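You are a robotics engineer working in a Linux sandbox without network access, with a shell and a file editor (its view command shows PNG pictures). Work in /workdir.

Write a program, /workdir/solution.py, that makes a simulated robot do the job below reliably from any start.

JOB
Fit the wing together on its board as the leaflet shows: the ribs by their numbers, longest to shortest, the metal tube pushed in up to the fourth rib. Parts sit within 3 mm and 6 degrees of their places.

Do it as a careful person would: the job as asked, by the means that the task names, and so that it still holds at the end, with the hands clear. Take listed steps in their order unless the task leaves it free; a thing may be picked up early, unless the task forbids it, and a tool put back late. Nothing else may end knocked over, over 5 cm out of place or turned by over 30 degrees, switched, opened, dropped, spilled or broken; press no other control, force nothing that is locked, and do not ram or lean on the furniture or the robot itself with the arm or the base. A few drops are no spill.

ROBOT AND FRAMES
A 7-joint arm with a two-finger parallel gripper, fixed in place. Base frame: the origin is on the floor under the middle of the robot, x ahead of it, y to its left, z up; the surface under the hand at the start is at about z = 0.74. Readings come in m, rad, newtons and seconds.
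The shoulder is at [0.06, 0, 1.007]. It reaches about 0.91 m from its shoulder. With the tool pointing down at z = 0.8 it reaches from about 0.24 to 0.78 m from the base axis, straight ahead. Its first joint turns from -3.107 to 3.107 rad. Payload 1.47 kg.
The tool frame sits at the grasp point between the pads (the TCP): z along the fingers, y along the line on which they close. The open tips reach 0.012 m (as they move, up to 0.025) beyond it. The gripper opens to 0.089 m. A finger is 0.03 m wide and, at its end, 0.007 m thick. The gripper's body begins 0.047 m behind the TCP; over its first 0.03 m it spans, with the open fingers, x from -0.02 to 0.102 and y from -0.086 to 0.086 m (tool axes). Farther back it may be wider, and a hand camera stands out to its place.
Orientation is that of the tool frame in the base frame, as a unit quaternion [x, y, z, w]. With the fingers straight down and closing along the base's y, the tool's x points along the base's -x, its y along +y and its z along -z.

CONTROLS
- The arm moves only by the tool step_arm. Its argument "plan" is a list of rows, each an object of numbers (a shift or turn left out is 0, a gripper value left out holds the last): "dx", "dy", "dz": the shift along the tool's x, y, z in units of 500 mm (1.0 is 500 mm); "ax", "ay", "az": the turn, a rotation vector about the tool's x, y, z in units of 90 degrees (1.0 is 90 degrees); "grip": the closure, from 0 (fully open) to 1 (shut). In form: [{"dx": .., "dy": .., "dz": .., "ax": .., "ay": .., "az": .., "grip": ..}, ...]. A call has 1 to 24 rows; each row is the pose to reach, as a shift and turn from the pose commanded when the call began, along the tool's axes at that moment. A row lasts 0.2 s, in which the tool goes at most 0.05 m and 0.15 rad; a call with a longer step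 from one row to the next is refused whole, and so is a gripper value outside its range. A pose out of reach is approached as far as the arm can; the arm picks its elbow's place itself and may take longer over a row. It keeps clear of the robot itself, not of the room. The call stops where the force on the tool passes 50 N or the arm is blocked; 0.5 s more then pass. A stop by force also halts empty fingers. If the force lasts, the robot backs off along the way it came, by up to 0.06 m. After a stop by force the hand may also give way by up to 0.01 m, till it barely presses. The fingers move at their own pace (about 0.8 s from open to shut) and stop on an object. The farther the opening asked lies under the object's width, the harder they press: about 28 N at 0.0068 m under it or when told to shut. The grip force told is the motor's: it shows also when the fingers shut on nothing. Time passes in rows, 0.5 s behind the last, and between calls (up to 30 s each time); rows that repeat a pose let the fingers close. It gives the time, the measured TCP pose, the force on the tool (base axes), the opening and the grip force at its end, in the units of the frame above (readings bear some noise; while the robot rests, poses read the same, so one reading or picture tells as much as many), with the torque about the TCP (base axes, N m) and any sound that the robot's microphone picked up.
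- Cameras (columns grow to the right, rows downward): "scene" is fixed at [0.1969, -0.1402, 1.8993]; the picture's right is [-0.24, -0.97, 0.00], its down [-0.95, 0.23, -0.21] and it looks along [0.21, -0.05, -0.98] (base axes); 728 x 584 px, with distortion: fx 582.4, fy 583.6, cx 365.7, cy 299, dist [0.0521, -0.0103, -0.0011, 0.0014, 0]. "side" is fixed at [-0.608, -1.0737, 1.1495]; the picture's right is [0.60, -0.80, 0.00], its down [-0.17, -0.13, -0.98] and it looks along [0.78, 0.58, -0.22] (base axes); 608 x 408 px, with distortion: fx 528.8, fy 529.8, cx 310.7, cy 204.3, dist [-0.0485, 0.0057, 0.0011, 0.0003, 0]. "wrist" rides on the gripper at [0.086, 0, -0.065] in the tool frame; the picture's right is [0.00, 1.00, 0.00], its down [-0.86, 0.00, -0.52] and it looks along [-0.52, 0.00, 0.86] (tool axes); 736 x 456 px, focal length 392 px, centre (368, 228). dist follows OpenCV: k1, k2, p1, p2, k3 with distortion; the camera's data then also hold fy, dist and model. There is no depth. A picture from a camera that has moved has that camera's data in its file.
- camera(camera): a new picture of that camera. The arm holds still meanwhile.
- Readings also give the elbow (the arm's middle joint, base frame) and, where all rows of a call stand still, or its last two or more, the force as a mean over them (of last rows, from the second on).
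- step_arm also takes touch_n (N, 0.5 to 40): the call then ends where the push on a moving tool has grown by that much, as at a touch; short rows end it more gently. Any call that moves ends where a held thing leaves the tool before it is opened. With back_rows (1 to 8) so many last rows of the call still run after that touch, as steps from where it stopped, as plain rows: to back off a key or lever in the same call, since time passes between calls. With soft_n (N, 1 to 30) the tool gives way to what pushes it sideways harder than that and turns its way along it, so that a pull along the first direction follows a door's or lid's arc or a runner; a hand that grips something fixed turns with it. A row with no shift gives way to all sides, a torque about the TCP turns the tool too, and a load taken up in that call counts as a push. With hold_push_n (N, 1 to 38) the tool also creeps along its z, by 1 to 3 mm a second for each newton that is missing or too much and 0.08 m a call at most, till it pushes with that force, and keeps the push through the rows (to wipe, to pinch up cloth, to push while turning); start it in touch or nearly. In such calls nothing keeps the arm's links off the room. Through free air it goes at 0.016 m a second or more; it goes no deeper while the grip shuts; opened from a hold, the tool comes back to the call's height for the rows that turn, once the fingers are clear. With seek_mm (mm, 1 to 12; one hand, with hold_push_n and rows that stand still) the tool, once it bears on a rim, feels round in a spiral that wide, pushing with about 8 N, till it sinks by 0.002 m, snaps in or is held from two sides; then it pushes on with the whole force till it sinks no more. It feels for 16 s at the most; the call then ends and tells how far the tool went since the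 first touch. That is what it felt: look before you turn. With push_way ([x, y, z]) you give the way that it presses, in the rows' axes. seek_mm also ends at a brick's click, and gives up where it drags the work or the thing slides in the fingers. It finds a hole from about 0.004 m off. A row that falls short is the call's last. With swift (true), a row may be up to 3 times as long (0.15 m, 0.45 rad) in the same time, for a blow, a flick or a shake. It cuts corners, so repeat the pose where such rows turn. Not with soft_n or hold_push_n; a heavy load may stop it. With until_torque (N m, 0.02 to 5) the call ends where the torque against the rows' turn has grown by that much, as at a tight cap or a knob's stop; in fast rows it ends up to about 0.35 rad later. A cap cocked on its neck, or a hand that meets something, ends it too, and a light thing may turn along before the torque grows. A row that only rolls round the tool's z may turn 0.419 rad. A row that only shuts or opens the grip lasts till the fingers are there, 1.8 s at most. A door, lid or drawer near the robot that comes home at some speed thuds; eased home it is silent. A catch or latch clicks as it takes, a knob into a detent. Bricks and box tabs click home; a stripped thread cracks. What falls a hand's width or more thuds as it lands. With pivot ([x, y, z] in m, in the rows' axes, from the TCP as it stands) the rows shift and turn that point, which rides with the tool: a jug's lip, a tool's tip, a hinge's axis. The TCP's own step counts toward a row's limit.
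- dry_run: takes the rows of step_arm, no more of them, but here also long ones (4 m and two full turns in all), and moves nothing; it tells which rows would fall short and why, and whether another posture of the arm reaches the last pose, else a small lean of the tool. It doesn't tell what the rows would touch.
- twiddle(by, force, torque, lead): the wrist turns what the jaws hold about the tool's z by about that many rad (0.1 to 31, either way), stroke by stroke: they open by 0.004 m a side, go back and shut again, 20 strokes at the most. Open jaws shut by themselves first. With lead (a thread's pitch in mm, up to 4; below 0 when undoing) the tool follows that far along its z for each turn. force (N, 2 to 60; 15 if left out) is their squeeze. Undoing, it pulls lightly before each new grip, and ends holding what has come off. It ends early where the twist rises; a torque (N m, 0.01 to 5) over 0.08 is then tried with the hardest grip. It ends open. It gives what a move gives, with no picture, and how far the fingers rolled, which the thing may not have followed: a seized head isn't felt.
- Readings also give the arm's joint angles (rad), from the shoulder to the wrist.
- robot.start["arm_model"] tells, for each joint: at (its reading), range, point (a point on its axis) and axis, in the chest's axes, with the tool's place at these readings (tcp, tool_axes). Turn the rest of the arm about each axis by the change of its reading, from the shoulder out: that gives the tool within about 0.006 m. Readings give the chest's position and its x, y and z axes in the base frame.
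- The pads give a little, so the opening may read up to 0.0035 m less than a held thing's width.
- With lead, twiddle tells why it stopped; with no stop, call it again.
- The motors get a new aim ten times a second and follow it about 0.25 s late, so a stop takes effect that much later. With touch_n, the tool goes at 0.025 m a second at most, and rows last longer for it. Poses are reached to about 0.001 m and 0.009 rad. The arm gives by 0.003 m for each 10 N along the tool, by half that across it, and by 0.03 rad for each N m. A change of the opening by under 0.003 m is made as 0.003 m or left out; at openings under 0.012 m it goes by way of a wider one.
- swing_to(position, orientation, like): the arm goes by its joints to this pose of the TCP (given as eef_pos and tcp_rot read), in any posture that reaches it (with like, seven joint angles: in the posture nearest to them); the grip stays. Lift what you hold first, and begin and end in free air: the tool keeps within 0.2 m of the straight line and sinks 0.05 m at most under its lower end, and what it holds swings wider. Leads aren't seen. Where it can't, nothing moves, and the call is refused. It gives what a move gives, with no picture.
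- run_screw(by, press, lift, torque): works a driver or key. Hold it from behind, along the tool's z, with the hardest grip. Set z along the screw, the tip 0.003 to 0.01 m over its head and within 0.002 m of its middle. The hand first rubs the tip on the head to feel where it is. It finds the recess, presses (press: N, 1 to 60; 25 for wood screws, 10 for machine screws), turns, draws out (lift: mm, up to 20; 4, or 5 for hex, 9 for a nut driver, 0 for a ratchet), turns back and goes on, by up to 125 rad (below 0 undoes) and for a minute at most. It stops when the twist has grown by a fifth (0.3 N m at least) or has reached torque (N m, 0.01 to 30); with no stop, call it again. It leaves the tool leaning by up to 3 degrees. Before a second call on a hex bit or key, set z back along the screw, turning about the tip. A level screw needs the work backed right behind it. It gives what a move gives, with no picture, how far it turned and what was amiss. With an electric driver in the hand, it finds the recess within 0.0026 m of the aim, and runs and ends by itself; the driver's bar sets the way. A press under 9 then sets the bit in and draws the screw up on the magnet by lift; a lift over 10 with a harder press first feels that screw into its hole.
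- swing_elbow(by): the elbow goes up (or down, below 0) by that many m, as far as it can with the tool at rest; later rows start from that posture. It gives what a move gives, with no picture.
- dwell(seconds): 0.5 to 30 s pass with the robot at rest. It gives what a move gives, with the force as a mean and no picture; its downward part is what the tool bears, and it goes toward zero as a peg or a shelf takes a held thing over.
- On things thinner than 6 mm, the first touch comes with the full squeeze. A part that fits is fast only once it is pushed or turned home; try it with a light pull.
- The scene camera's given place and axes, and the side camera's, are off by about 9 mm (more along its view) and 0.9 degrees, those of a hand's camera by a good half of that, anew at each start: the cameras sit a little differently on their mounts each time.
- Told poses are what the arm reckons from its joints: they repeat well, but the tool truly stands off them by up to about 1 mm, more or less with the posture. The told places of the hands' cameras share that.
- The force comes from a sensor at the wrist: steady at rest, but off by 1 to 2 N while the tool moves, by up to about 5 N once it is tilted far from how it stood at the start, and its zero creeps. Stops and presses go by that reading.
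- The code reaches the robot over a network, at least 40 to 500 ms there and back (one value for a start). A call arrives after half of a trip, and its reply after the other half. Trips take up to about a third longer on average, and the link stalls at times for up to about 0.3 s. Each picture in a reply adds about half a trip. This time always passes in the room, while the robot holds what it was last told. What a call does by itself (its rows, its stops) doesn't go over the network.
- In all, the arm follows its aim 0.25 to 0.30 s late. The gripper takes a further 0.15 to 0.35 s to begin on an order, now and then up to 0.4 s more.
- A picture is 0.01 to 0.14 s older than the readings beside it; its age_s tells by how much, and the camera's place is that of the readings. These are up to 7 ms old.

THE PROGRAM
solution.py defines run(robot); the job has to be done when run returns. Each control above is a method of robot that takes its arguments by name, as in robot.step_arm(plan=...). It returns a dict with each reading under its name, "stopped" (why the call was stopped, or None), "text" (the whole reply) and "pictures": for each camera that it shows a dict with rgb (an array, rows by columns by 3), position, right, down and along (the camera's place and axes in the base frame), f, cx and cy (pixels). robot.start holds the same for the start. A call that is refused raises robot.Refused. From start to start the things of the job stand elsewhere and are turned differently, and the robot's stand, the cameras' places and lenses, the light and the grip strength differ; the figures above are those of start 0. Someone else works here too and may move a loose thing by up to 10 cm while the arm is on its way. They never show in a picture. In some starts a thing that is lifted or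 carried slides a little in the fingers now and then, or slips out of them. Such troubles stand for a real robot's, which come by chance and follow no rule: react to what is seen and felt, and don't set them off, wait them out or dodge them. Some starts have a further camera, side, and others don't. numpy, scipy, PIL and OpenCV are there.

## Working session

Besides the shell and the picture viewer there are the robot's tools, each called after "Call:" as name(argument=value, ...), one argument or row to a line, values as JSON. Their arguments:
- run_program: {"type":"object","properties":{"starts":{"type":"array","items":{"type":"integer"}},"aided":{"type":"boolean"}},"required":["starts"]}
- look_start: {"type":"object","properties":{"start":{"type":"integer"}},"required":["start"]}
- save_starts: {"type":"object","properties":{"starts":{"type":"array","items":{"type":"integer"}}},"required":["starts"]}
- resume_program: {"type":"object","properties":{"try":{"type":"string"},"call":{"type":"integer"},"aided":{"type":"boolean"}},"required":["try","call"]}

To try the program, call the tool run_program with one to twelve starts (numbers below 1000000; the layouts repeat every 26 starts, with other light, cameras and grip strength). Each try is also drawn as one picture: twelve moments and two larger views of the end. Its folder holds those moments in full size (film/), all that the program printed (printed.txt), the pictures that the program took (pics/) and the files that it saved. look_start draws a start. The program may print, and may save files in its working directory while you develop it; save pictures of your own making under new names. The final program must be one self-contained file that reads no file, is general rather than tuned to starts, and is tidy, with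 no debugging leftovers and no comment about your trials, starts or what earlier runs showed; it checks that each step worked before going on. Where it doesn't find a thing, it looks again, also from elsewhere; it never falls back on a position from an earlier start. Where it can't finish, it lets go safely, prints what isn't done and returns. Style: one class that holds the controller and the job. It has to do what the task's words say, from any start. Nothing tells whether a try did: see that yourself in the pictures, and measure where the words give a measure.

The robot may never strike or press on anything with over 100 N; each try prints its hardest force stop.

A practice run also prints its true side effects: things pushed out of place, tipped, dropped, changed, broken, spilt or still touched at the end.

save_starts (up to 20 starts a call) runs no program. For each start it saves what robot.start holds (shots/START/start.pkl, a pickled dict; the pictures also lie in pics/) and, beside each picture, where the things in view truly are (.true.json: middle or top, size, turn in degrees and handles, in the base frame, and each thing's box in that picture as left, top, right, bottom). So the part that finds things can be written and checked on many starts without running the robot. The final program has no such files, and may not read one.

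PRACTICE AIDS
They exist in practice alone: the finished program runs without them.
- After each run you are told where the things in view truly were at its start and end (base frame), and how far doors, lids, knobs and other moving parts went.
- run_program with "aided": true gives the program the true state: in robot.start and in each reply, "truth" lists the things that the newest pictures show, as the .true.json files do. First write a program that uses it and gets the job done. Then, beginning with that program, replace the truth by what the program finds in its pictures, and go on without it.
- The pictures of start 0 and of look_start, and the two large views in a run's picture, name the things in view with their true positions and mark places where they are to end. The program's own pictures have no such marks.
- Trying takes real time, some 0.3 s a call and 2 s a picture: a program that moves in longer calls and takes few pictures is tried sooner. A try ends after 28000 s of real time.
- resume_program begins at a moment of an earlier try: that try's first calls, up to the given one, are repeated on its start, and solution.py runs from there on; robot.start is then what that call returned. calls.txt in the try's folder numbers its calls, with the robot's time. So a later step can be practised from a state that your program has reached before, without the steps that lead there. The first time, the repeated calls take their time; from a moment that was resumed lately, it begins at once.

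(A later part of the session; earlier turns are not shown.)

Call:
run_program(
  starts=[2,3,7,8,9,10,12,16,18,22,23,24],
)

```text
start 2: the program ran to its end; ended at 770 s after 488 calls; force stops 0; side effects: none; picture: runs/018_start2/film.png
truly, at the start (base frame, m): main spar middle [0.63, 0.248, 0.759], turned 46.0 degrees; rear spar middle [0.653, 0.225, 0.758], turned 46.0 degrees; leading edge middle [0.701, 0.008, 0.747], turned -136.0 degrees; trailing edge middle [0.726, 0.153, 0.756], turned 46.0 degrees; carbon spar middle [0.675, 0.203, 0.756], turned 46.0 degrees; joiner tube middle [0.756, 0.125, 0.756], turned 46.0 degrees; plywood rib middle [0.058, 0.679, 0.757], turned -27.0 degrees; plywood rib middle [0.127, 0.643, 0.757], turned -27.0 degrees; plywood rib middle [0.011, 0.702, 0.756], turned -27.0 degrees; plywood rib middle [0.174, 0.62, 0.756], turned -27.0 degrees; plywood rib middle [0.081, 0.667, 0.756], turned -27.0 degrees; plywood rib middle [0.035, 0.69, 0.755], turned -27.0 degrees; plywood rib middle [0.15, 0.632, 0.755], turned -27.0 degrees; plywood rib middle [0.104, 0.655, 0.754], turned -27.0 degrees; wing tip block middle [0.039, 0.52, 0.748], turned -117.0 degrees; rib rack middle [0.093, 0.661, 0.745], turned -27.0 degrees
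truly, at the end (base frame, m): main spar middle [0.397, 0.402, 0.767], turned -45.0 degrees; rear spar middle [0.349, 0.354, 0.766], turned -42.0 degrees; leading edge middle [0.426, 0.433, 0.767], turned -47.0 degrees; trailing edge middle [0.318, 0.325, 0.764], turned -39.0 degrees; carbon spar middle [0.675, 0.203, 0.756], turned 46.0 degrees; joiner tube middle [0.756, 0.125, 0.756], turned 46.0 degrees; plywood rib middle [0.132, 0.591, 0.755], turned 155.0 degrees; plywood rib middle [0.119, 0.647, 0.757], turned -27.0 degrees; plywood rib middle [0.264, 0.489, 0.776], turned -45.0 degrees; plywood rib middle [0.168, 0.622, 0.756], turned -27.0 degrees; plywood rib middle [0.073, 0.671, 0.756], turned -27.0 degrees; plywood rib middle [0.027, 0.694, 0.755], turned -27.0 degrees; plywood rib middle [0.143, 0.635, 0.755], turned -27.0 degrees; plywood rib middle [0.097, 0.659, 0.754], turned -27.0 degrees; wing tip block middle [0.039, 0.52, 0.748], turned -117.0 degrees; building board middle [0.371, 0.371, 0.753], turned -45.0 degrees
drops {'rib 1': 0.5, 'rib 3': 0.64}
rib 1: dropped on purpose
rib 1: the fingers did not get round it
rib 1: the fingers did not get round it
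rib 1: it does not sit in its place
rib 1: it does not sit in its place
rib 1: it does not sit in its place
rib 1: it does not sit in its place
Stopped: dev limit.
Not done: rib 1, rib 2, rib 3, rib 4, rib 5, rib 6, rib 7, rib 8, carbon spar, tip block, tube

start 3: the program ran to its end; ended at 834 s after 624 calls; force stops 0; side effects: none; picture: runs/018_start3/film.png
truly, at the start (base frame, m): main spar middle [0.596, 0.234, 0.759], turned 50.0 degrees; rear spar middle [0.774, -0.032, 0.746], turned -148.0 degrees; leading edge middle [0.669, 0.172, 0.759], turned 50.0 degrees; trailing edge middle [0.7, 0.147, 0.756], turned 50.0 degrees; carbon spar middle [0.644, 0.193, 0.756], turned 50.0 degrees; joiner tube middle [0.731, 0.121, 0.756], turned 50.0 degrees; plywood rib middle [0.152, 0.721, 0.757], turned -68.0 degrees; plywood rib middle [0.181, 0.649, 0.757], turned -68.0 degrees; plywood rib middle [0.133, 0.77, 0.756], turned -68.0 degrees; plywood rib middle [0.2, 0.601, 0.756], turned -68.0 degrees; plywood rib middle [0.162, 0.697, 0.756], turned -68.0 degrees; plywood rib middle [0.143, 0.745, 0.755], turned -68.0 degrees; plywood rib middle [0.191, 0.625, 0.755], turned -68.0 degrees; plywood rib middle [0.171, 0.673, 0.754], turned -68.0 degrees; wing tip block middle [0.09, 0.497, 0.748], turned 163.0 degrees; building board middle [0.371, 0.371, 0.753], turned -45.0 degrees
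truly, at the end (base frame, m): main spar middle [0.396, 0.402, 0.767], turned -45.0 degrees; rear spar middle [0.348, 0.355, 0.766], turned -42.0 degrees; leading edge middle [0.427, 0.433, 0.767], turned -47.0 degrees; trailing edge middle [0.318, 0.325, 0.764], turned -39.0 degrees; carbon spar middle [0.644, 0.193, 0.756], turned 50.0 degrees; joiner tube middle [0.731, 0.121, 0.756], turned 50.0 degrees; plywood rib middle [0.262, 0.487, 0.773], turned -45.0 degrees; plywood rib middle [0.294, 0.457, 0.773], turned -45.0 degrees; plywood rib middle [0.326, 0.427, 0.772], turned -45.0 degrees; plywood rib middle [0.358, 0.396, 0.772], turned -45.0 degrees; plywood rib middle [0.185, 0.661, 0.753], turned -80.0 degrees; plywood rib middle [0.145, 0.749, 0.755], turned -68.0 degrees; plywood rib middle [0.193, 0.628, 0.755], turned -69.0 degrees; plywood rib middle [0.174, 0.676, 0.754], turned -68.0 degrees; wing tip block middle [0.09, 0.497, 0.748], turned 163.0 degrees; rib rack middle [0.169, 0.688, 0.745], turned -69.0 degrees
drops {'rib 1': 0.88, 'rib 5': 0.16}
rib 1: dropped on purpose
rib 1: the fingers did not get round it
rib 5: dropped on purpose
rib 5: it is no longer where it was seen
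rib 5: it is no longer where it was seen
rib 5: the fingers did not get round it
rib 5: it is no longer where it was seen
Stopped: dev limit.
Not done: rib 5, rib 6, rib 7, rib 8, carbon spar, tip block, tube

start 7: the program ran to its end; ended at 510 s after 366 calls; force stops 0; side effects: none; picture: runs/018_start7/film.png
truly, at the start (base frame, m): main spar middle [0.641, 0.242, 0.747], turned 43.0 degrees; rear spar middle [0.597, 0.113, 0.758], turned 47.0 degrees; leading edge middle [0.643, 0.07, 0.759], turned 47.0 degrees; trailing edge middle [0.672, 0.043, 0.756], turned 47.0 degrees; carbon spar middle [0.619, 0.092, 0.756], turned 47.0 degrees; joiner tube middle [0.702, 0.015, 0.756], turned 47.0 degrees; plywood rib middle [0.106, 0.657, 0.757], turned -39.0 degrees; plywood rib middle [0.167, 0.608, 0.757], turned -39.0 degrees; plywood rib middle [0.066, 0.69, 0.756], turned -39.0 degrees; plywood rib middle [0.207, 0.575, 0.756], turned -39.0 degrees; plywood rib middle [0.126, 0.64, 0.756], turned -39.0 degrees; plywood rib middle [0.086, 0.673, 0.755], turned -39.0 degrees; plywood rib middle [0.187, 0.591, 0.755], turned -39.0 degrees; plywood rib middle [0.146, 0.624, 0.754], turned -39.0 degrees; wing tip block middle [-0.073, 0.636, 0.748], turned 42.0 degrees; building board middle [0.336, 0.336, 0.753], turned -45.0 degrees
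truly, at the end (base frame, m): main spar middle [0.362, 0.367, 0.767], turned -45.0 degrees; rear spar middle [0.314, 0.319, 0.766], turned -42.0 degrees; leading edge middle [0.391, 0.398, 0.767], turned -47.0 degrees; trailing edge middle [0.282, 0.289, 0.764], turned -39.0 degrees; carbon spar middle [0.62, 0.091, 0.756], turned 47.0 degrees; joiner tube middle [0.703, 0.015, 0.756], turned 47.0 degrees; plywood rib middle [0.227, 0.452, 0.773], turned -45.0 degrees; plywood rib middle [0.157, 0.616, 0.753], turned -23.0 degrees; plywood rib middle [0.066, 0.691, 0.756], turned -39.0 degrees; plywood rib middle [0.207, 0.576, 0.756], turned -39.0 degrees; plywood rib middle [0.127, 0.641, 0.756], turned -39.0 degrees; plywood rib middle [0.086, 0.674, 0.755], turned -39.0 degrees; plywood rib middle [0.187, 0.592, 0.755], turned -39.0 degrees; plywood rib middle [0.146, 0.626, 0.755], turned -39.0 degrees; wing tip block middle [-0.073, 0.636, 0.748], turned 42.0 degrees; rib rack middle [0.137, 0.633, 0.745], turned -39.0 degrees
drops {'rib 5': 0.38, 'rib 3': 0.15}
main spar: the fingers did not get round it
main spar: it slipped out of the fingers
leading edge: it slipped out of the fingers
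rib 2: it slipped out of the fingers
rib 2: the fingers did not get round it
rib 2: the fingers did not get round it
rib 2: the fingers did not get round it
Stopped: dev limit.
Not done: rib 2, rib 3, rib 4, rib 5, rib 6, rib 7, rib 8, carbon spar, tip block, tube

start 8: the program ran to its end; ended at 580 s after 422 calls; force stops 0; side effects: none; picture: runs/018_start8/film.png
truly, at the start (base frame, m): main spar middle [0.604, 0.241, 0.755], turned -132.0 degrees; rear spar middle [0.725, -0.025, 0.746], turned 50.0 degrees; leading edge middle [0.658, 0.128, 0.759], turned 44.0 degrees; trailing edge middle [0.686, 0.1, 0.756], turned 44.0 degrees; carbon spar middle [0.636, 0.151, 0.756], turned 44.0 degrees; joiner tube middle [0.715, 0.071, 0.756], turned 44.0 degrees; plywood rib middle [0.108, 0.712, 0.757], turned -70.0 degrees; plywood rib middle [0.135, 0.639, 0.757], turned -70.0 degrees; plywood rib middle [0.09, 0.761, 0.756], turned -70.0 degrees; plywood rib middle [0.153, 0.59, 0.756], turned -70.0 degrees; plywood rib middle [0.117, 0.688, 0.756], turned -70.0 degrees; plywood rib middle [0.099, 0.737, 0.755], turned -70.0 degrees; plywood rib middle [0.144, 0.615, 0.755], turned -70.0 degrees; plywood rib middle [0.126, 0.663, 0.754], turned -70.0 degrees; wing tip block middle [0.014, 0.537, 0.748], turned -169.0 degrees; rib rack middle [0.121, 0.676, 0.745], turned -70.0 degrees
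truly, at the end (base frame, m): main spar middle [0.362, 0.367, 0.767], turned -45.0 degrees; rear spar middle [0.314, 0.319, 0.766], turned -42.0 degrees; leading edge middle [0.391, 0.398, 0.767], turned -47.0 degrees; trailing edge middle [0.283, 0.289, 0.764], turned -39.0 degrees; carbon spar middle [0.636, 0.151, 0.756], turned 44.0 degrees; joiner tube middle [0.715, 0.071, 0.756], turned 44.0 degrees; plywood rib middle [0.227, 0.452, 0.773], turned -45.0 degrees; plywood rib middle [0.193, 0.527, 0.742], turned -39.0 degrees; plywood rib middle [0.09, 0.76, 0.756], turned -70.0 degrees; plywood rib middle [0.153, 0.59, 0.756], turned -70.0 degrees; plywood rib middle [0.117, 0.687, 0.756], turned -70.0 degrees; plywood rib middle [0.099, 0.736, 0.755], turned -70.0 degrees; plywood rib middle [0.144, 0.614, 0.755], turned -70.0 degrees; plywood rib middle [0.126, 0.663, 0.754], turned -70.0 degrees; wing tip block middle [0.014, 0.537, 0.748], turned -169.0 degrees; rib rack middle [0.122, 0.675, 0.745], turned -70.0 degrees
drops {'rib 8': 0.37, 'rib 2': 0.69}
rib 2: dropped on purpose
rib 2: the fingers did not get round it
rib 2: the fingers did not get round it
rib 2: the fingers did not get round it
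rib 2: the fingers did not get round it
rib 2: the fingers did not get round it
rib 2: the fingers did not get round it
Stopped: dev limit.
Not done: rib 2, rib 3, rib 4, rib 5, rib 6, rib 7, rib 8, carbon spar, tip block, tube

start 9: the program ran to its end; ended at 740 s after 469 calls; force stops 0; side effects: none; picture: runs/018_start9/film.png
truly, at the start (base frame, m): main spar middle [0.545, 0.237, 0.759], turned 46.0 degrees; rear spar middle [0.568, 0.214, 0.758], turned 46.0 degrees; leading edge middle [0.612, 0.17, 0.759], turned 46.0 degrees; trailing edge middle [0.641, 0.142, 0.756], turned 46.0 degrees; carbon spar middle [0.589, 0.192, 0.756], turned 46.0 degrees; joiner tube middle [0.67, 0.114, 0.756], turned 46.0 degrees; plywood rib middle [0.06, 0.722, 0.757], turned -55.0 degrees; plywood rib middle [0.105, 0.658, 0.757], turned -55.0 degrees; plywood rib middle [0.03, 0.765, 0.756], turned -55.0 degrees; plywood rib middle [0.135, 0.616, 0.756], turned -55.0 degrees; plywood rib middle [0.075, 0.701, 0.756], turned -55.0 degrees; plywood rib middle [0.045, 0.743, 0.755], turned -55.0 degrees; plywood rib middle [0.12, 0.637, 0.755], turned -55.0 degrees; plywood rib middle [0.09, 0.68, 0.754], turned -55.0 degrees; wing tip block middle [0.038, 0.538, 0.748], turned -123.0 degrees; strip rest middle [0.607, 0.175, 0.748], turned -44.0 degrees
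truly, at the end (base frame, m): main spar middle [0.361, 0.438, 0.767], turned -45.0 degrees; rear spar middle [0.313, 0.39, 0.766], turned -42.0 degrees; leading edge middle [0.391, 0.468, 0.767], turned -47.0 degrees; trailing edge middle [0.283, 0.36, 0.764], turned -40.0 degrees; carbon spar middle [0.589, 0.192, 0.756], turned 46.0 degrees; joiner tube middle [0.67, 0.114, 0.756], turned 46.0 degrees; plywood rib middle [0.227, 0.522, 0.773], turned -45.0 degrees; plywood rib middle [0.259, 0.492, 0.773], turned -45.0 degrees; plywood rib middle [0.291, 0.462, 0.772], turned -45.0 degrees; plywood rib middle [0.323, 0.432, 0.772], turned -45.0 degrees; plywood rib middle [0.354, 0.402, 0.772], turned -45.0 degrees; plywood rib middle [0.084, 0.703, 0.753], turned -17.0 degrees; plywood rib middle [0.122, 0.636, 0.755], turned -54.0 degrees; plywood rib middle [0.092, 0.678, 0.754], turned -54.0 degrees; wing tip block middle [0.038, 0.538, 0.748], turned -123.0 degrees; rib rack middle [0.085, 0.689, 0.745], turned -54.0 degrees
drops {'rib 4': 0.53, 'rib 6': 0.1}
rib 4: dropped on purpose
rib 6: dropped on purpose
rib 6: the fingers did not get round it
rib 6: it is no longer where it was seen
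rib 6: it is no longer where it was seen
rib 6: it is no longer where it was seen
rib 6: it is no longer where it was seen
Stopped: dev limit.
Not done: rib 6, rib 7, rib 8, carbon spar, tip block, tube

start 10: the program ran to its end; ended at 719 s after 458 calls; force stops 0; side effects: none; picture: runs/018_start10/film.png
truly, at the start (base frame, m): main spar middle [0.437, -0.406, 0.759], turned 0.0 degrees; rear spar middle [0.437, -0.438, 0.758], turned 0.0 degrees; leading edge middle [0.49, -0.66, 0.747], turned 167.0 degrees; trailing edge middle [0.436, -0.541, 0.756], turned 0.0 degrees; carbon spar middle [0.436, -0.469, 0.756], turned 0.0 degrees; joiner tube middle [0.435, -0.582, 0.756], turned 0.0 degrees; plywood rib middle [0.409, 0.288, 0.757], turned -87.0 degrees; plywood rib middle [0.413, 0.21, 0.757], turned -87.0 degrees; plywood rib middle [0.406, 0.34, 0.756], turned -87.0 degrees; plywood rib middle [0.416, 0.158, 0.756], turned -87.0 degrees; plywood rib middle [0.41, 0.262, 0.756], turned -87.0 degrees; plywood rib middle [0.407, 0.314, 0.755], turned -87.0 degrees; plywood rib middle [0.414, 0.184, 0.755], turned -87.0 degrees; plywood rib middle [0.411, 0.236, 0.754], turned -87.0 degrees; wing tip block middle [0.541, 0.339, 0.748], turned -13.0 degrees; building board middle [0.425, -0.15, 0.753], turned -90.0 degrees
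truly, at the end (base frame, m): main spar middle [0.409, -0.135, 0.767], turned -81.0 degrees; rear spar middle [0.342, -0.146, 0.766], turned -78.0 degrees; leading edge middle [0.531, -0.224, 0.744], turned 96.0 degrees; trailing edge middle [0.436, -0.541, 0.756], turned 0.0 degrees; carbon spar middle [0.436, -0.469, 0.756], turned 0.0 degrees; joiner tube middle [0.435, -0.582, 0.756], turned 0.0 degrees; plywood rib middle [0.409, 0.288, 0.757], turned -87.0 degrees; plywood rib middle [0.413, 0.21, 0.757], turned -87.0 degrees; plywood rib middle [0.406, 0.34, 0.756], turned -87.0 degrees; plywood rib middle [0.416, 0.158, 0.756], turned -87.0 degrees; plywood rib middle [0.41, 0.262, 0.756], turned -87.0 degrees; plywood rib middle [0.407, 0.314, 0.755], turned -87.0 degrees; plywood rib middle [0.414, 0.184, 0.755], turned -87.0 degrees; plywood rib middle [0.411, 0.236, 0.754], turned -87.0 degrees; wing tip block middle [0.521, 0.342, 0.748], turned -10.0 degrees; building board middle [0.37, -0.146, 0.753], turned -81.0 degrees
drops {'rib 7': 0.35, 'rib 2': 0.46}
leading edge: it slipped out of the fingers
leading edge: the board is not where it was
leading edge: the fingers did not get round it
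leading edge: the fingers did not get round it
leading edge: the fingers did not get round it
leading edge: the fingers did not get round it
leading edge: it slipped out of the fingers
Stopped: dev limit.
Not done: leading edge, trailing edge, rib 1, rib 2, rib 3, rib 4, rib 5, rib 6, rib 7, rib 8, carbon spar, tip block, tube

start 12: the program ran to its end; ended at 884 s after 592 calls; force stops 0; side effects: none; picture: runs/018_start12/film.png
truly, at the start (base frame, m): main spar middle [0.484, -0.355, 0.759], turned -1.0 degrees; rear spar middle [0.484, -0.387, 0.758], turned -1.0 degrees; leading edge middle [0.429, -0.636, 0.747], turned -22.0 degrees; trailing edge middle [0.482, -0.49, 0.756], turned -1.0 degrees; carbon spar middle [0.483, -0.418, 0.756], turned -1.0 degrees; joiner tube middle [0.481, -0.531, 0.756], turned -1.0 degrees; plywood rib middle [0.488, 0.317, 0.757], turned -60.0 degrees; plywood rib middle [0.527, 0.249, 0.757], turned -60.0 degrees; plywood rib middle [0.462, 0.362, 0.756], turned -60.0 degrees; plywood rib middle [0.552, 0.204, 0.756], turned -60.0 degrees; plywood rib middle [0.501, 0.294, 0.756], turned -60.0 degrees; plywood rib middle [0.475, 0.34, 0.755], turned -60.0 degrees; plywood rib middle [0.539, 0.227, 0.755], turned -60.0 degrees; plywood rib middle [0.514, 0.272, 0.754], turned -60.0 degrees; wing tip block middle [0.347, 0.197, 0.748], turned -144.0 degrees; building board middle [0.425, -0.1, 0.753], turned -90.0 degrees
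truly, at the end (base frame, m): main spar middle [0.465, -0.098, 0.767], turned -90.0 degrees; rear spar middle [0.398, -0.098, 0.766], turned -87.0 degrees; leading edge middle [0.508, -0.097, 0.767], turned -92.0 degrees; trailing edge middle [0.355, -0.097, 0.764], turned -85.0 degrees; carbon spar middle [0.483, -0.418, 0.756], turned -1.0 degrees; joiner tube middle [0.481, -0.531, 0.756], turned -1.0 degrees; plywood rib middle [0.431, 0.057, 0.773], turned -90.0 degrees; plywood rib middle [0.429, 0.028, 0.775], turned 4.0 degrees; plywood rib middle [0.429, 0.014, 0.778], turned 76.0 degrees; plywood rib middle [0.438, -0.006, 0.777], turned 75.0 degrees; plywood rib middle [0.501, 0.298, 0.756], turned -61.0 degrees; plywood rib middle [0.476, 0.344, 0.755], turned -61.0 degrees; plywood rib middle [0.538, 0.23, 0.755], turned -61.0 degrees; plywood rib middle [0.513, 0.276, 0.754], turned -61.0 degrees; wing tip block middle [0.347, 0.197, 0.748], turned -144.0 degrees; building board middle [0.425, -0.102, 0.753], turned -90.0 degrees
drops {'rib 2': 0.46, 'rib 6': 0.24}
rib 2: dropped on purpose
rib 2: the fingers did not get round it
rib 2: the fingers did not get round it
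rib 2: it still lies on its side
rib 2: it does not sit in its place
rib 2: it does not sit in its place
rib 2: the fingers did not get round it
Stopped: dev limit.
Not done: rib 2, rib 3, rib 4, rib 5, rib 6, rib 7, rib 8, carbon spar, tip block, tube

start 16: the program ran to its end; ended at 743 s after 480 calls; force stops 0; side effects: wing rest is still touched; wing tail is still touched; picture: runs/018_start16/film.png
truly, at the start (base frame, m): main spar middle [0.606, 0.095, 0.759], turned 46.0 degrees; rear spar middle [0.605, 0.052, 0.759], turned 50.0 degrees; leading edge middle [0.673, 0.028, 0.759], turned 46.0 degrees; trailing edge middle [0.702, 0.0, 0.756], turned 46.0 degrees; carbon spar middle [0.65, 0.05, 0.756], turned 46.0 degrees; joiner tube middle [0.731, -0.028, 0.756], turned 46.0 degrees; plywood rib middle [0.276, 0.688, 0.757], turned -81.0 degrees; plywood rib middle [0.287, 0.611, 0.757], turned -81.0 degrees; plywood rib middle [0.268, 0.74, 0.756], turned -81.0 degrees; plywood rib middle [0.295, 0.56, 0.756], turned -81.0 degrees; plywood rib middle [0.279, 0.662, 0.756], turned -81.0 degrees; plywood rib middle [0.272, 0.714, 0.755], turned -81.0 degrees; plywood rib middle [0.291, 0.585, 0.755], turned -81.0 degrees; plywood rib middle [0.283, 0.637, 0.754], turned -81.0 degrees; wing tip block middle [0.163, 0.453, 0.748], turned 56.0 degrees; strip rest middle [0.667, 0.034, 0.748], turned -44.0 degrees
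truly, at the end (base frame, m): main spar middle [0.448, 0.331, 0.769], turned -53.0 degrees; rear spar middle [0.403, 0.28, 0.766], turned -50.0 degrees; leading edge middle [0.49, 0.347, 0.767], turned -55.0 degrees; trailing edge middle [0.109, 0.314, 0.769], turned -131.0 degrees; carbon spar middle [0.168, 0.224, 0.76], turned -170.0 degrees; joiner tube middle [0.15, 0.31, 0.756], turned -162.0 degrees; plywood rib middle [0.276, 0.688, 0.757], turned -81.0 degrees; plywood rib middle [0.287, 0.611, 0.757], turned -81.0 degrees; plywood rib middle [0.268, 0.74, 0.756], turned -81.0 degrees; plywood rib middle [0.295, 0.56, 0.756], turned -81.0 degrees; plywood rib middle [0.279, 0.662, 0.756], turned -81.0 degrees; plywood rib middle [0.272, 0.714, 0.755], turned -81.0 degrees; plywood rib middle [0.291, 0.585, 0.755], turned -81.0 degrees; plywood rib middle [0.283, 0.637, 0.754], turned -81.0 degrees; wing tip block middle [0.163, 0.453, 0.748], turned 56.0 degrees; rib rack middle [0.281, 0.65, 0.745], turned -81.0 degrees
drops {'rib 6': 0.9, 'rib 7': 0.47}
rear spar: it does not sit in its place
rear spar: it does not sit in its place
rear spar: the board is not where it was
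rear spar: it does not sit in its place
leading edge: it is nowhere to be seen
trailing edge: it is nowhere to be seen
trailing edge: it is nowhere to be seen
Stopped: dev limit.
Not done: trailing edge, rib 1, rib 2, rib 3, rib 4, rib 5, rib 6, rib 7, rib 8, carbon spar, tip block, tube

start 18: the program ran to its end; ended at 730 s after 524 calls; force stops 0; side effects: none; picture: runs/018_start18/film.png
truly, at the start (base frame, m): main spar middle [0.537, -0.241, 0.759], turned 5.0 degrees; rear spar middle [0.54, -0.273, 0.758], turned 5.0 degrees; leading edge middle [0.544, -0.336, 0.759], turned 5.0 degrees; trailing edge middle [0.548, -0.376, 0.756], turned 5.0 degrees; carbon spar middle [0.541, -0.304, 0.756], turned 5.0 degrees; joiner tube middle [0.551, -0.416, 0.756], turned 5.0 degrees; plywood rib middle [0.58, 0.437, 0.757], turned -83.0 degrees; plywood rib middle [0.589, 0.36, 0.757], turned -83.0 degrees; plywood rib middle [0.574, 0.489, 0.756], turned -83.0 degrees; plywood rib middle [0.596, 0.308, 0.756], turned -83.0 degrees; plywood rib middle [0.583, 0.412, 0.756], turned -83.0 degrees; plywood rib middle [0.577, 0.463, 0.755], turned -83.0 degrees; plywood rib middle [0.593, 0.334, 0.755], turned -83.0 degrees; plywood rib middle [0.586, 0.386, 0.754], turned -83.0 degrees; wing tip block middle [0.4, 0.583, 0.748], turned -134.0 degrees; rib rack middle [0.585, 0.399, 0.745], turned -83.0 degrees
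truly, at the end (base frame, m): main spar middle [0.465, 0.054, 0.767], turned -90.0 degrees; rear spar middle [0.398, 0.054, 0.766], turned -87.0 degrees; leading edge middle [0.508, 0.055, 0.767], turned -92.0 degrees; trailing edge middle [0.354, 0.055, 0.764], turned -84.0 degrees; carbon spar middle [0.541, -0.304, 0.756], turned 5.0 degrees; joiner tube middle [0.551, -0.416, 0.756], turned 5.0 degrees; plywood rib middle [0.43, 0.209, 0.773], turned -90.0 degrees; plywood rib middle [0.574, 0.358, 0.757], turned -83.0 degrees; plywood rib middle [0.417, 0.165, 0.78], turned -90.0 degrees; plywood rib middle [0.596, 0.308, 0.756], turned -83.0 degrees; plywood rib middle [0.583, 0.411, 0.756], turned -83.0 degrees; plywood rib middle [0.577, 0.463, 0.755], turned -83.0 degrees; plywood rib middle [0.593, 0.334, 0.755], turned -83.0 degrees; plywood rib middle [0.586, 0.386, 0.754], turned -83.0 degrees; wing tip block middle [0.4, 0.583, 0.748], turned -134.0 degrees; building board middle [0.425, 0.05, 0.753], turned -90.0 degrees
drops {'rib 2': 0.08, 'rib 5': 0.69}
rib 2: dropped on purpose
rib 2: it does not sit in its place
rib 2: it does not sit in its place
rib 2: it does not sit in its place
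rib 2: it does not sit in its place
rib 2: the fingers did not get round it
rib 2: it does not sit in its place
Stopped: dev limit.
Not done: rib 2, rib 3, rib 4, rib 5, rib 6, rib 7, rib 8, carbon spar, tip block, tube

start 22: the program ran to its end; ended at 453 s after 305 calls; force stops 0; side effects: none; picture: runs/018_start22/film.png
truly, at the start (base frame, m): main spar middle [0.676, 0.201, 0.747], turned 47.0 degrees; rear spar middle [0.679, 0.087, 0.758], turned 46.0 degrees; leading edge middle [0.723, 0.043, 0.759], turned 46.0 degrees; trailing edge middle [0.752, 0.015, 0.756], turned 46.0 degrees; carbon spar middle [0.7, 0.065, 0.756], turned 46.0 degrees; joiner tube middle [0.781, -0.014, 0.756], turned 46.0 degrees; plywood rib middle [0.179, 0.606, 0.757], turned -45.0 degrees; plywood rib middle [0.234, 0.551, 0.757], turned -45.0 degrees; plywood rib middle [0.142, 0.643, 0.756], turned -45.0 degrees; plywood rib middle [0.271, 0.515, 0.756], turned -45.0 degrees; plywood rib middle [0.197, 0.588, 0.756], turned -45.0 degrees; plywood rib middle [0.16, 0.625, 0.755], turned -45.0 degrees; plywood rib middle [0.252, 0.533, 0.755], turned -45.0 degrees; plywood rib middle [0.215, 0.57, 0.754], turned -45.0 degrees; wing tip block middle [0.117, 0.44, 0.748], turned -110.0 degrees; building board middle [0.407, 0.265, 0.753], turned -45.0 degrees
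truly, at the end (base frame, m): main spar middle [0.432, 0.296, 0.767], turned -45.0 degrees; rear spar middle [0.384, 0.249, 0.766], turned -42.0 degrees; leading edge middle [0.461, 0.328, 0.767], turned -47.0 degrees; trailing edge middle [0.417, 0.284, 0.764], turned -45.0 degrees; carbon spar middle [0.7, 0.065, 0.756], turned 46.0 degrees; joiner tube middle [0.78, -0.013, 0.756], turned 46.0 degrees; plywood rib middle [0.179, 0.606, 0.757], turned -45.0 degrees; plywood rib middle [0.234, 0.551, 0.757], turned -45.0 degrees; plywood rib middle [0.142, 0.643, 0.756], turned -45.0 degrees; plywood rib middle [0.271, 0.515, 0.756], turned -45.0 degrees; plywood rib middle [0.197, 0.588, 0.756], turned -45.0 degrees; plywood rib middle [0.16, 0.625, 0.755], turned -45.0 degrees; plywood rib middle [0.252, 0.533, 0.755], turned -45.0 degrees; plywood rib middle [0.215, 0.57, 0.754], turned -45.0 degrees; wing tip block middle [0.117, 0.44, 0.748], turned -110.0 degrees; building board middle [0.407, 0.265, 0.753], turned -45.0 degrees
drops {'rib 7': 0.5, 'rib 8': 0.59}
trailing edge: it slipped out of the fingers
trailing edge: it had fallen over and is laid down again
trailing edge: the fingers did not get round it
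trailing edge: the fingers did not get round it
trailing edge: the fingers did not get round it
trailing edge: the fingers did not get round it
trailing edge: the fingers did not get round it
Stopped: dev limit.
Not done: trailing edge, rib 1, rib 2, rib 3, rib 4, rib 5, rib 6, rib 7, rib 8, carbon spar, tip block, tube

start 23: the program ran to its end; ended at 791 s after 478 calls; force stops 0; side effects: none; picture: runs/018_start23/film.png
truly, at the start (base frame, m): main spar middle [0.649, 0.175, 0.759], turned 41.0 degrees; rear spar middle [0.67, 0.15, 0.758], turned 41.0 degrees; leading edge middle [0.711, 0.102, 0.759], turned 41.0 degrees; trailing edge middle [0.737, 0.072, 0.756], turned 41.0 degrees; carbon spar middle [0.69, 0.126, 0.756], turned 41.0 degrees; joiner tube middle [0.764, 0.041, 0.756], turned 41.0 degrees; plywood rib middle [0.124, 0.647, 0.757], turned -53.0 degrees; plywood rib middle [0.171, 0.584, 0.757], turned -53.0 degrees; plywood rib middle [0.092, 0.688, 0.756], turned -53.0 degrees; plywood rib middle [0.202, 0.543, 0.756], turned -53.0 degrees; plywood rib middle [0.139, 0.626, 0.756], turned -53.0 degrees; plywood rib middle [0.108, 0.667, 0.755], turned -53.0 degrees; plywood rib middle [0.186, 0.563, 0.755], turned -53.0 degrees; plywood rib middle [0.155, 0.605, 0.754], turned -53.0 degrees; wing tip block middle [0.013, 0.59, 0.748], turned 51.0 degrees; rib rack middle [0.147, 0.615, 0.745], turned -53.0 degrees
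truly, at the end (base frame, m): main spar middle [0.432, 0.367, 0.767], turned -45.0 degrees; rear spar middle [0.384, 0.319, 0.766], turned -42.0 degrees; leading edge middle [0.462, 0.398, 0.767], turned -47.0 degrees; trailing edge middle [0.352, 0.29, 0.764], turned -39.0 degrees; carbon spar middle [0.69, 0.126, 0.756], turned 41.0 degrees; joiner tube middle [0.764, 0.041, 0.756], turned 41.0 degrees; plywood rib middle [0.133, 0.634, 0.757], turned -53.0 degrees; plywood rib middle [0.171, 0.584, 0.757], turned -53.0 degrees; plywood rib middle [0.3, 0.454, 0.776], turned -45.0 degrees; plywood rib middle [0.202, 0.543, 0.756], turned -53.0 degrees; plywood rib middle [0.139, 0.626, 0.756], turned -53.0 degrees; plywood rib middle [0.108, 0.667, 0.755], turned -53.0 degrees; plywood rib middle [0.186, 0.563, 0.755], turned -53.0 degrees; plywood rib middle [0.155, 0.605, 0.754], turned -53.0 degrees; wing tip block middle [0.013, 0.59, 0.748], turned 51.0 degrees; building board middle [0.407, 0.336, 0.753], turned -45.0 degrees
drops {'rib 1': 0.16, 'rib 4': 0.07}
rib 1: dropped on purpose
rib 1: it does not sit in its place
rib 1: the fingers did not get round it
rib 1: it slipped out of the fingers
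rib 1: it does not sit in its place
rib 1: it does not sit in its place
rib 1: it does not sit in its place
Stopped: dev limit.
Not done: rib 1, rib 2, rib 3, rib 4, rib 5, rib 6, rib 7, rib 8, carbon spar, tip block, tube

start 24: the program ran to its end; ended at 485 s after 313 calls; force stops 0; side effects: none; picture: runs/018_start24/film.png
truly, at the start (base frame, m): main spar middle [0.388, -0.294, 0.758], turned 16.0 degrees; rear spar middle [0.427, -0.335, 0.758], turned 9.0 degrees; leading edge middle [0.436, -0.397, 0.759], turned 9.0 degrees; trailing edge middle [0.442, -0.437, 0.756], turned 9.0 degrees; carbon spar middle [0.431, -0.366, 0.756], turned 9.0 degrees; joiner tube middle [0.449, -0.477, 0.756], turned 9.0 degrees; plywood rib middle [0.435, 0.424, 0.757], turned -76.0 degrees; plywood rib middle [0.454, 0.349, 0.757], turned -76.0 degrees; plywood rib middle [0.422, 0.475, 0.756], turned -76.0 degrees; plywood rib middle [0.467, 0.298, 0.756], turned -76.0 degrees; plywood rib middle [0.441, 0.399, 0.756], turned -76.0 degrees; plywood rib middle [0.428, 0.45, 0.755], turned -76.0 degrees; plywood rib middle [0.46, 0.324, 0.755], turned -76.0 degrees; plywood rib middle [0.447, 0.374, 0.754], turned -76.0 degrees; wing tip block middle [0.285, 0.369, 0.748], turned -140.0 degrees; building board middle [0.425, 0.0, 0.753], turned -90.0 degrees
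truly, at the end (base frame, m): main spar middle [0.466, 0.004, 0.767], turned -90.0 degrees; rear spar middle [0.398, 0.004, 0.766], turned -87.0 degrees; leading edge middle [0.509, 0.005, 0.767], turned -92.0 degrees; trailing edge middle [0.443, 0.006, 0.762], turned -90.0 degrees; carbon spar middle [0.431, -0.366, 0.756], turned 9.0 degrees; joiner tube middle [0.449, -0.477, 0.756], turned 9.0 degrees; plywood rib middle [0.435, 0.424, 0.757], turned -76.0 degrees; plywood rib middle [0.454, 0.349, 0.757], turned -76.0 degrees; plywood rib middle [0.422, 0.475, 0.756], turned -76.0 degrees; plywood rib middle [0.467, 0.298, 0.756], turned -76.0 degrees; plywood rib middle [0.441, 0.399, 0.756], turned -76.0 degrees; plywood rib middle [0.428, 0.45, 0.755], turned -76.0 degrees; plywood rib middle [0.46, 0.324, 0.755], turned -76.0 degrees; plywood rib middle [0.447, 0.374, 0.754], turned -76.0 degrees; wing tip block middle [0.285, 0.369, 0.748], turned -140.0 degrees; building board middle [0.426, 0.0, 0.753], turned -90.0 degrees
drops {'rib 4': 0.73, 'rib 7': 0.63}
trailing edge: it slipped out of the fingers
trailing edge: it had fallen over and is laid down again
trailing edge: the fingers did not get round it
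trailing edge: the fingers did not get round it
trailing edge: the fingers did not get round it
trailing edge: the fingers did not get round it
trailing edge: the fingers did not get round it
Stopped: dev limit.
Not done: trailing edge, rib 1, rib 2, rib 3, rib 4, rib 5, rib 6, rib 7, rib 8, carbon spar, tip block, tube
```

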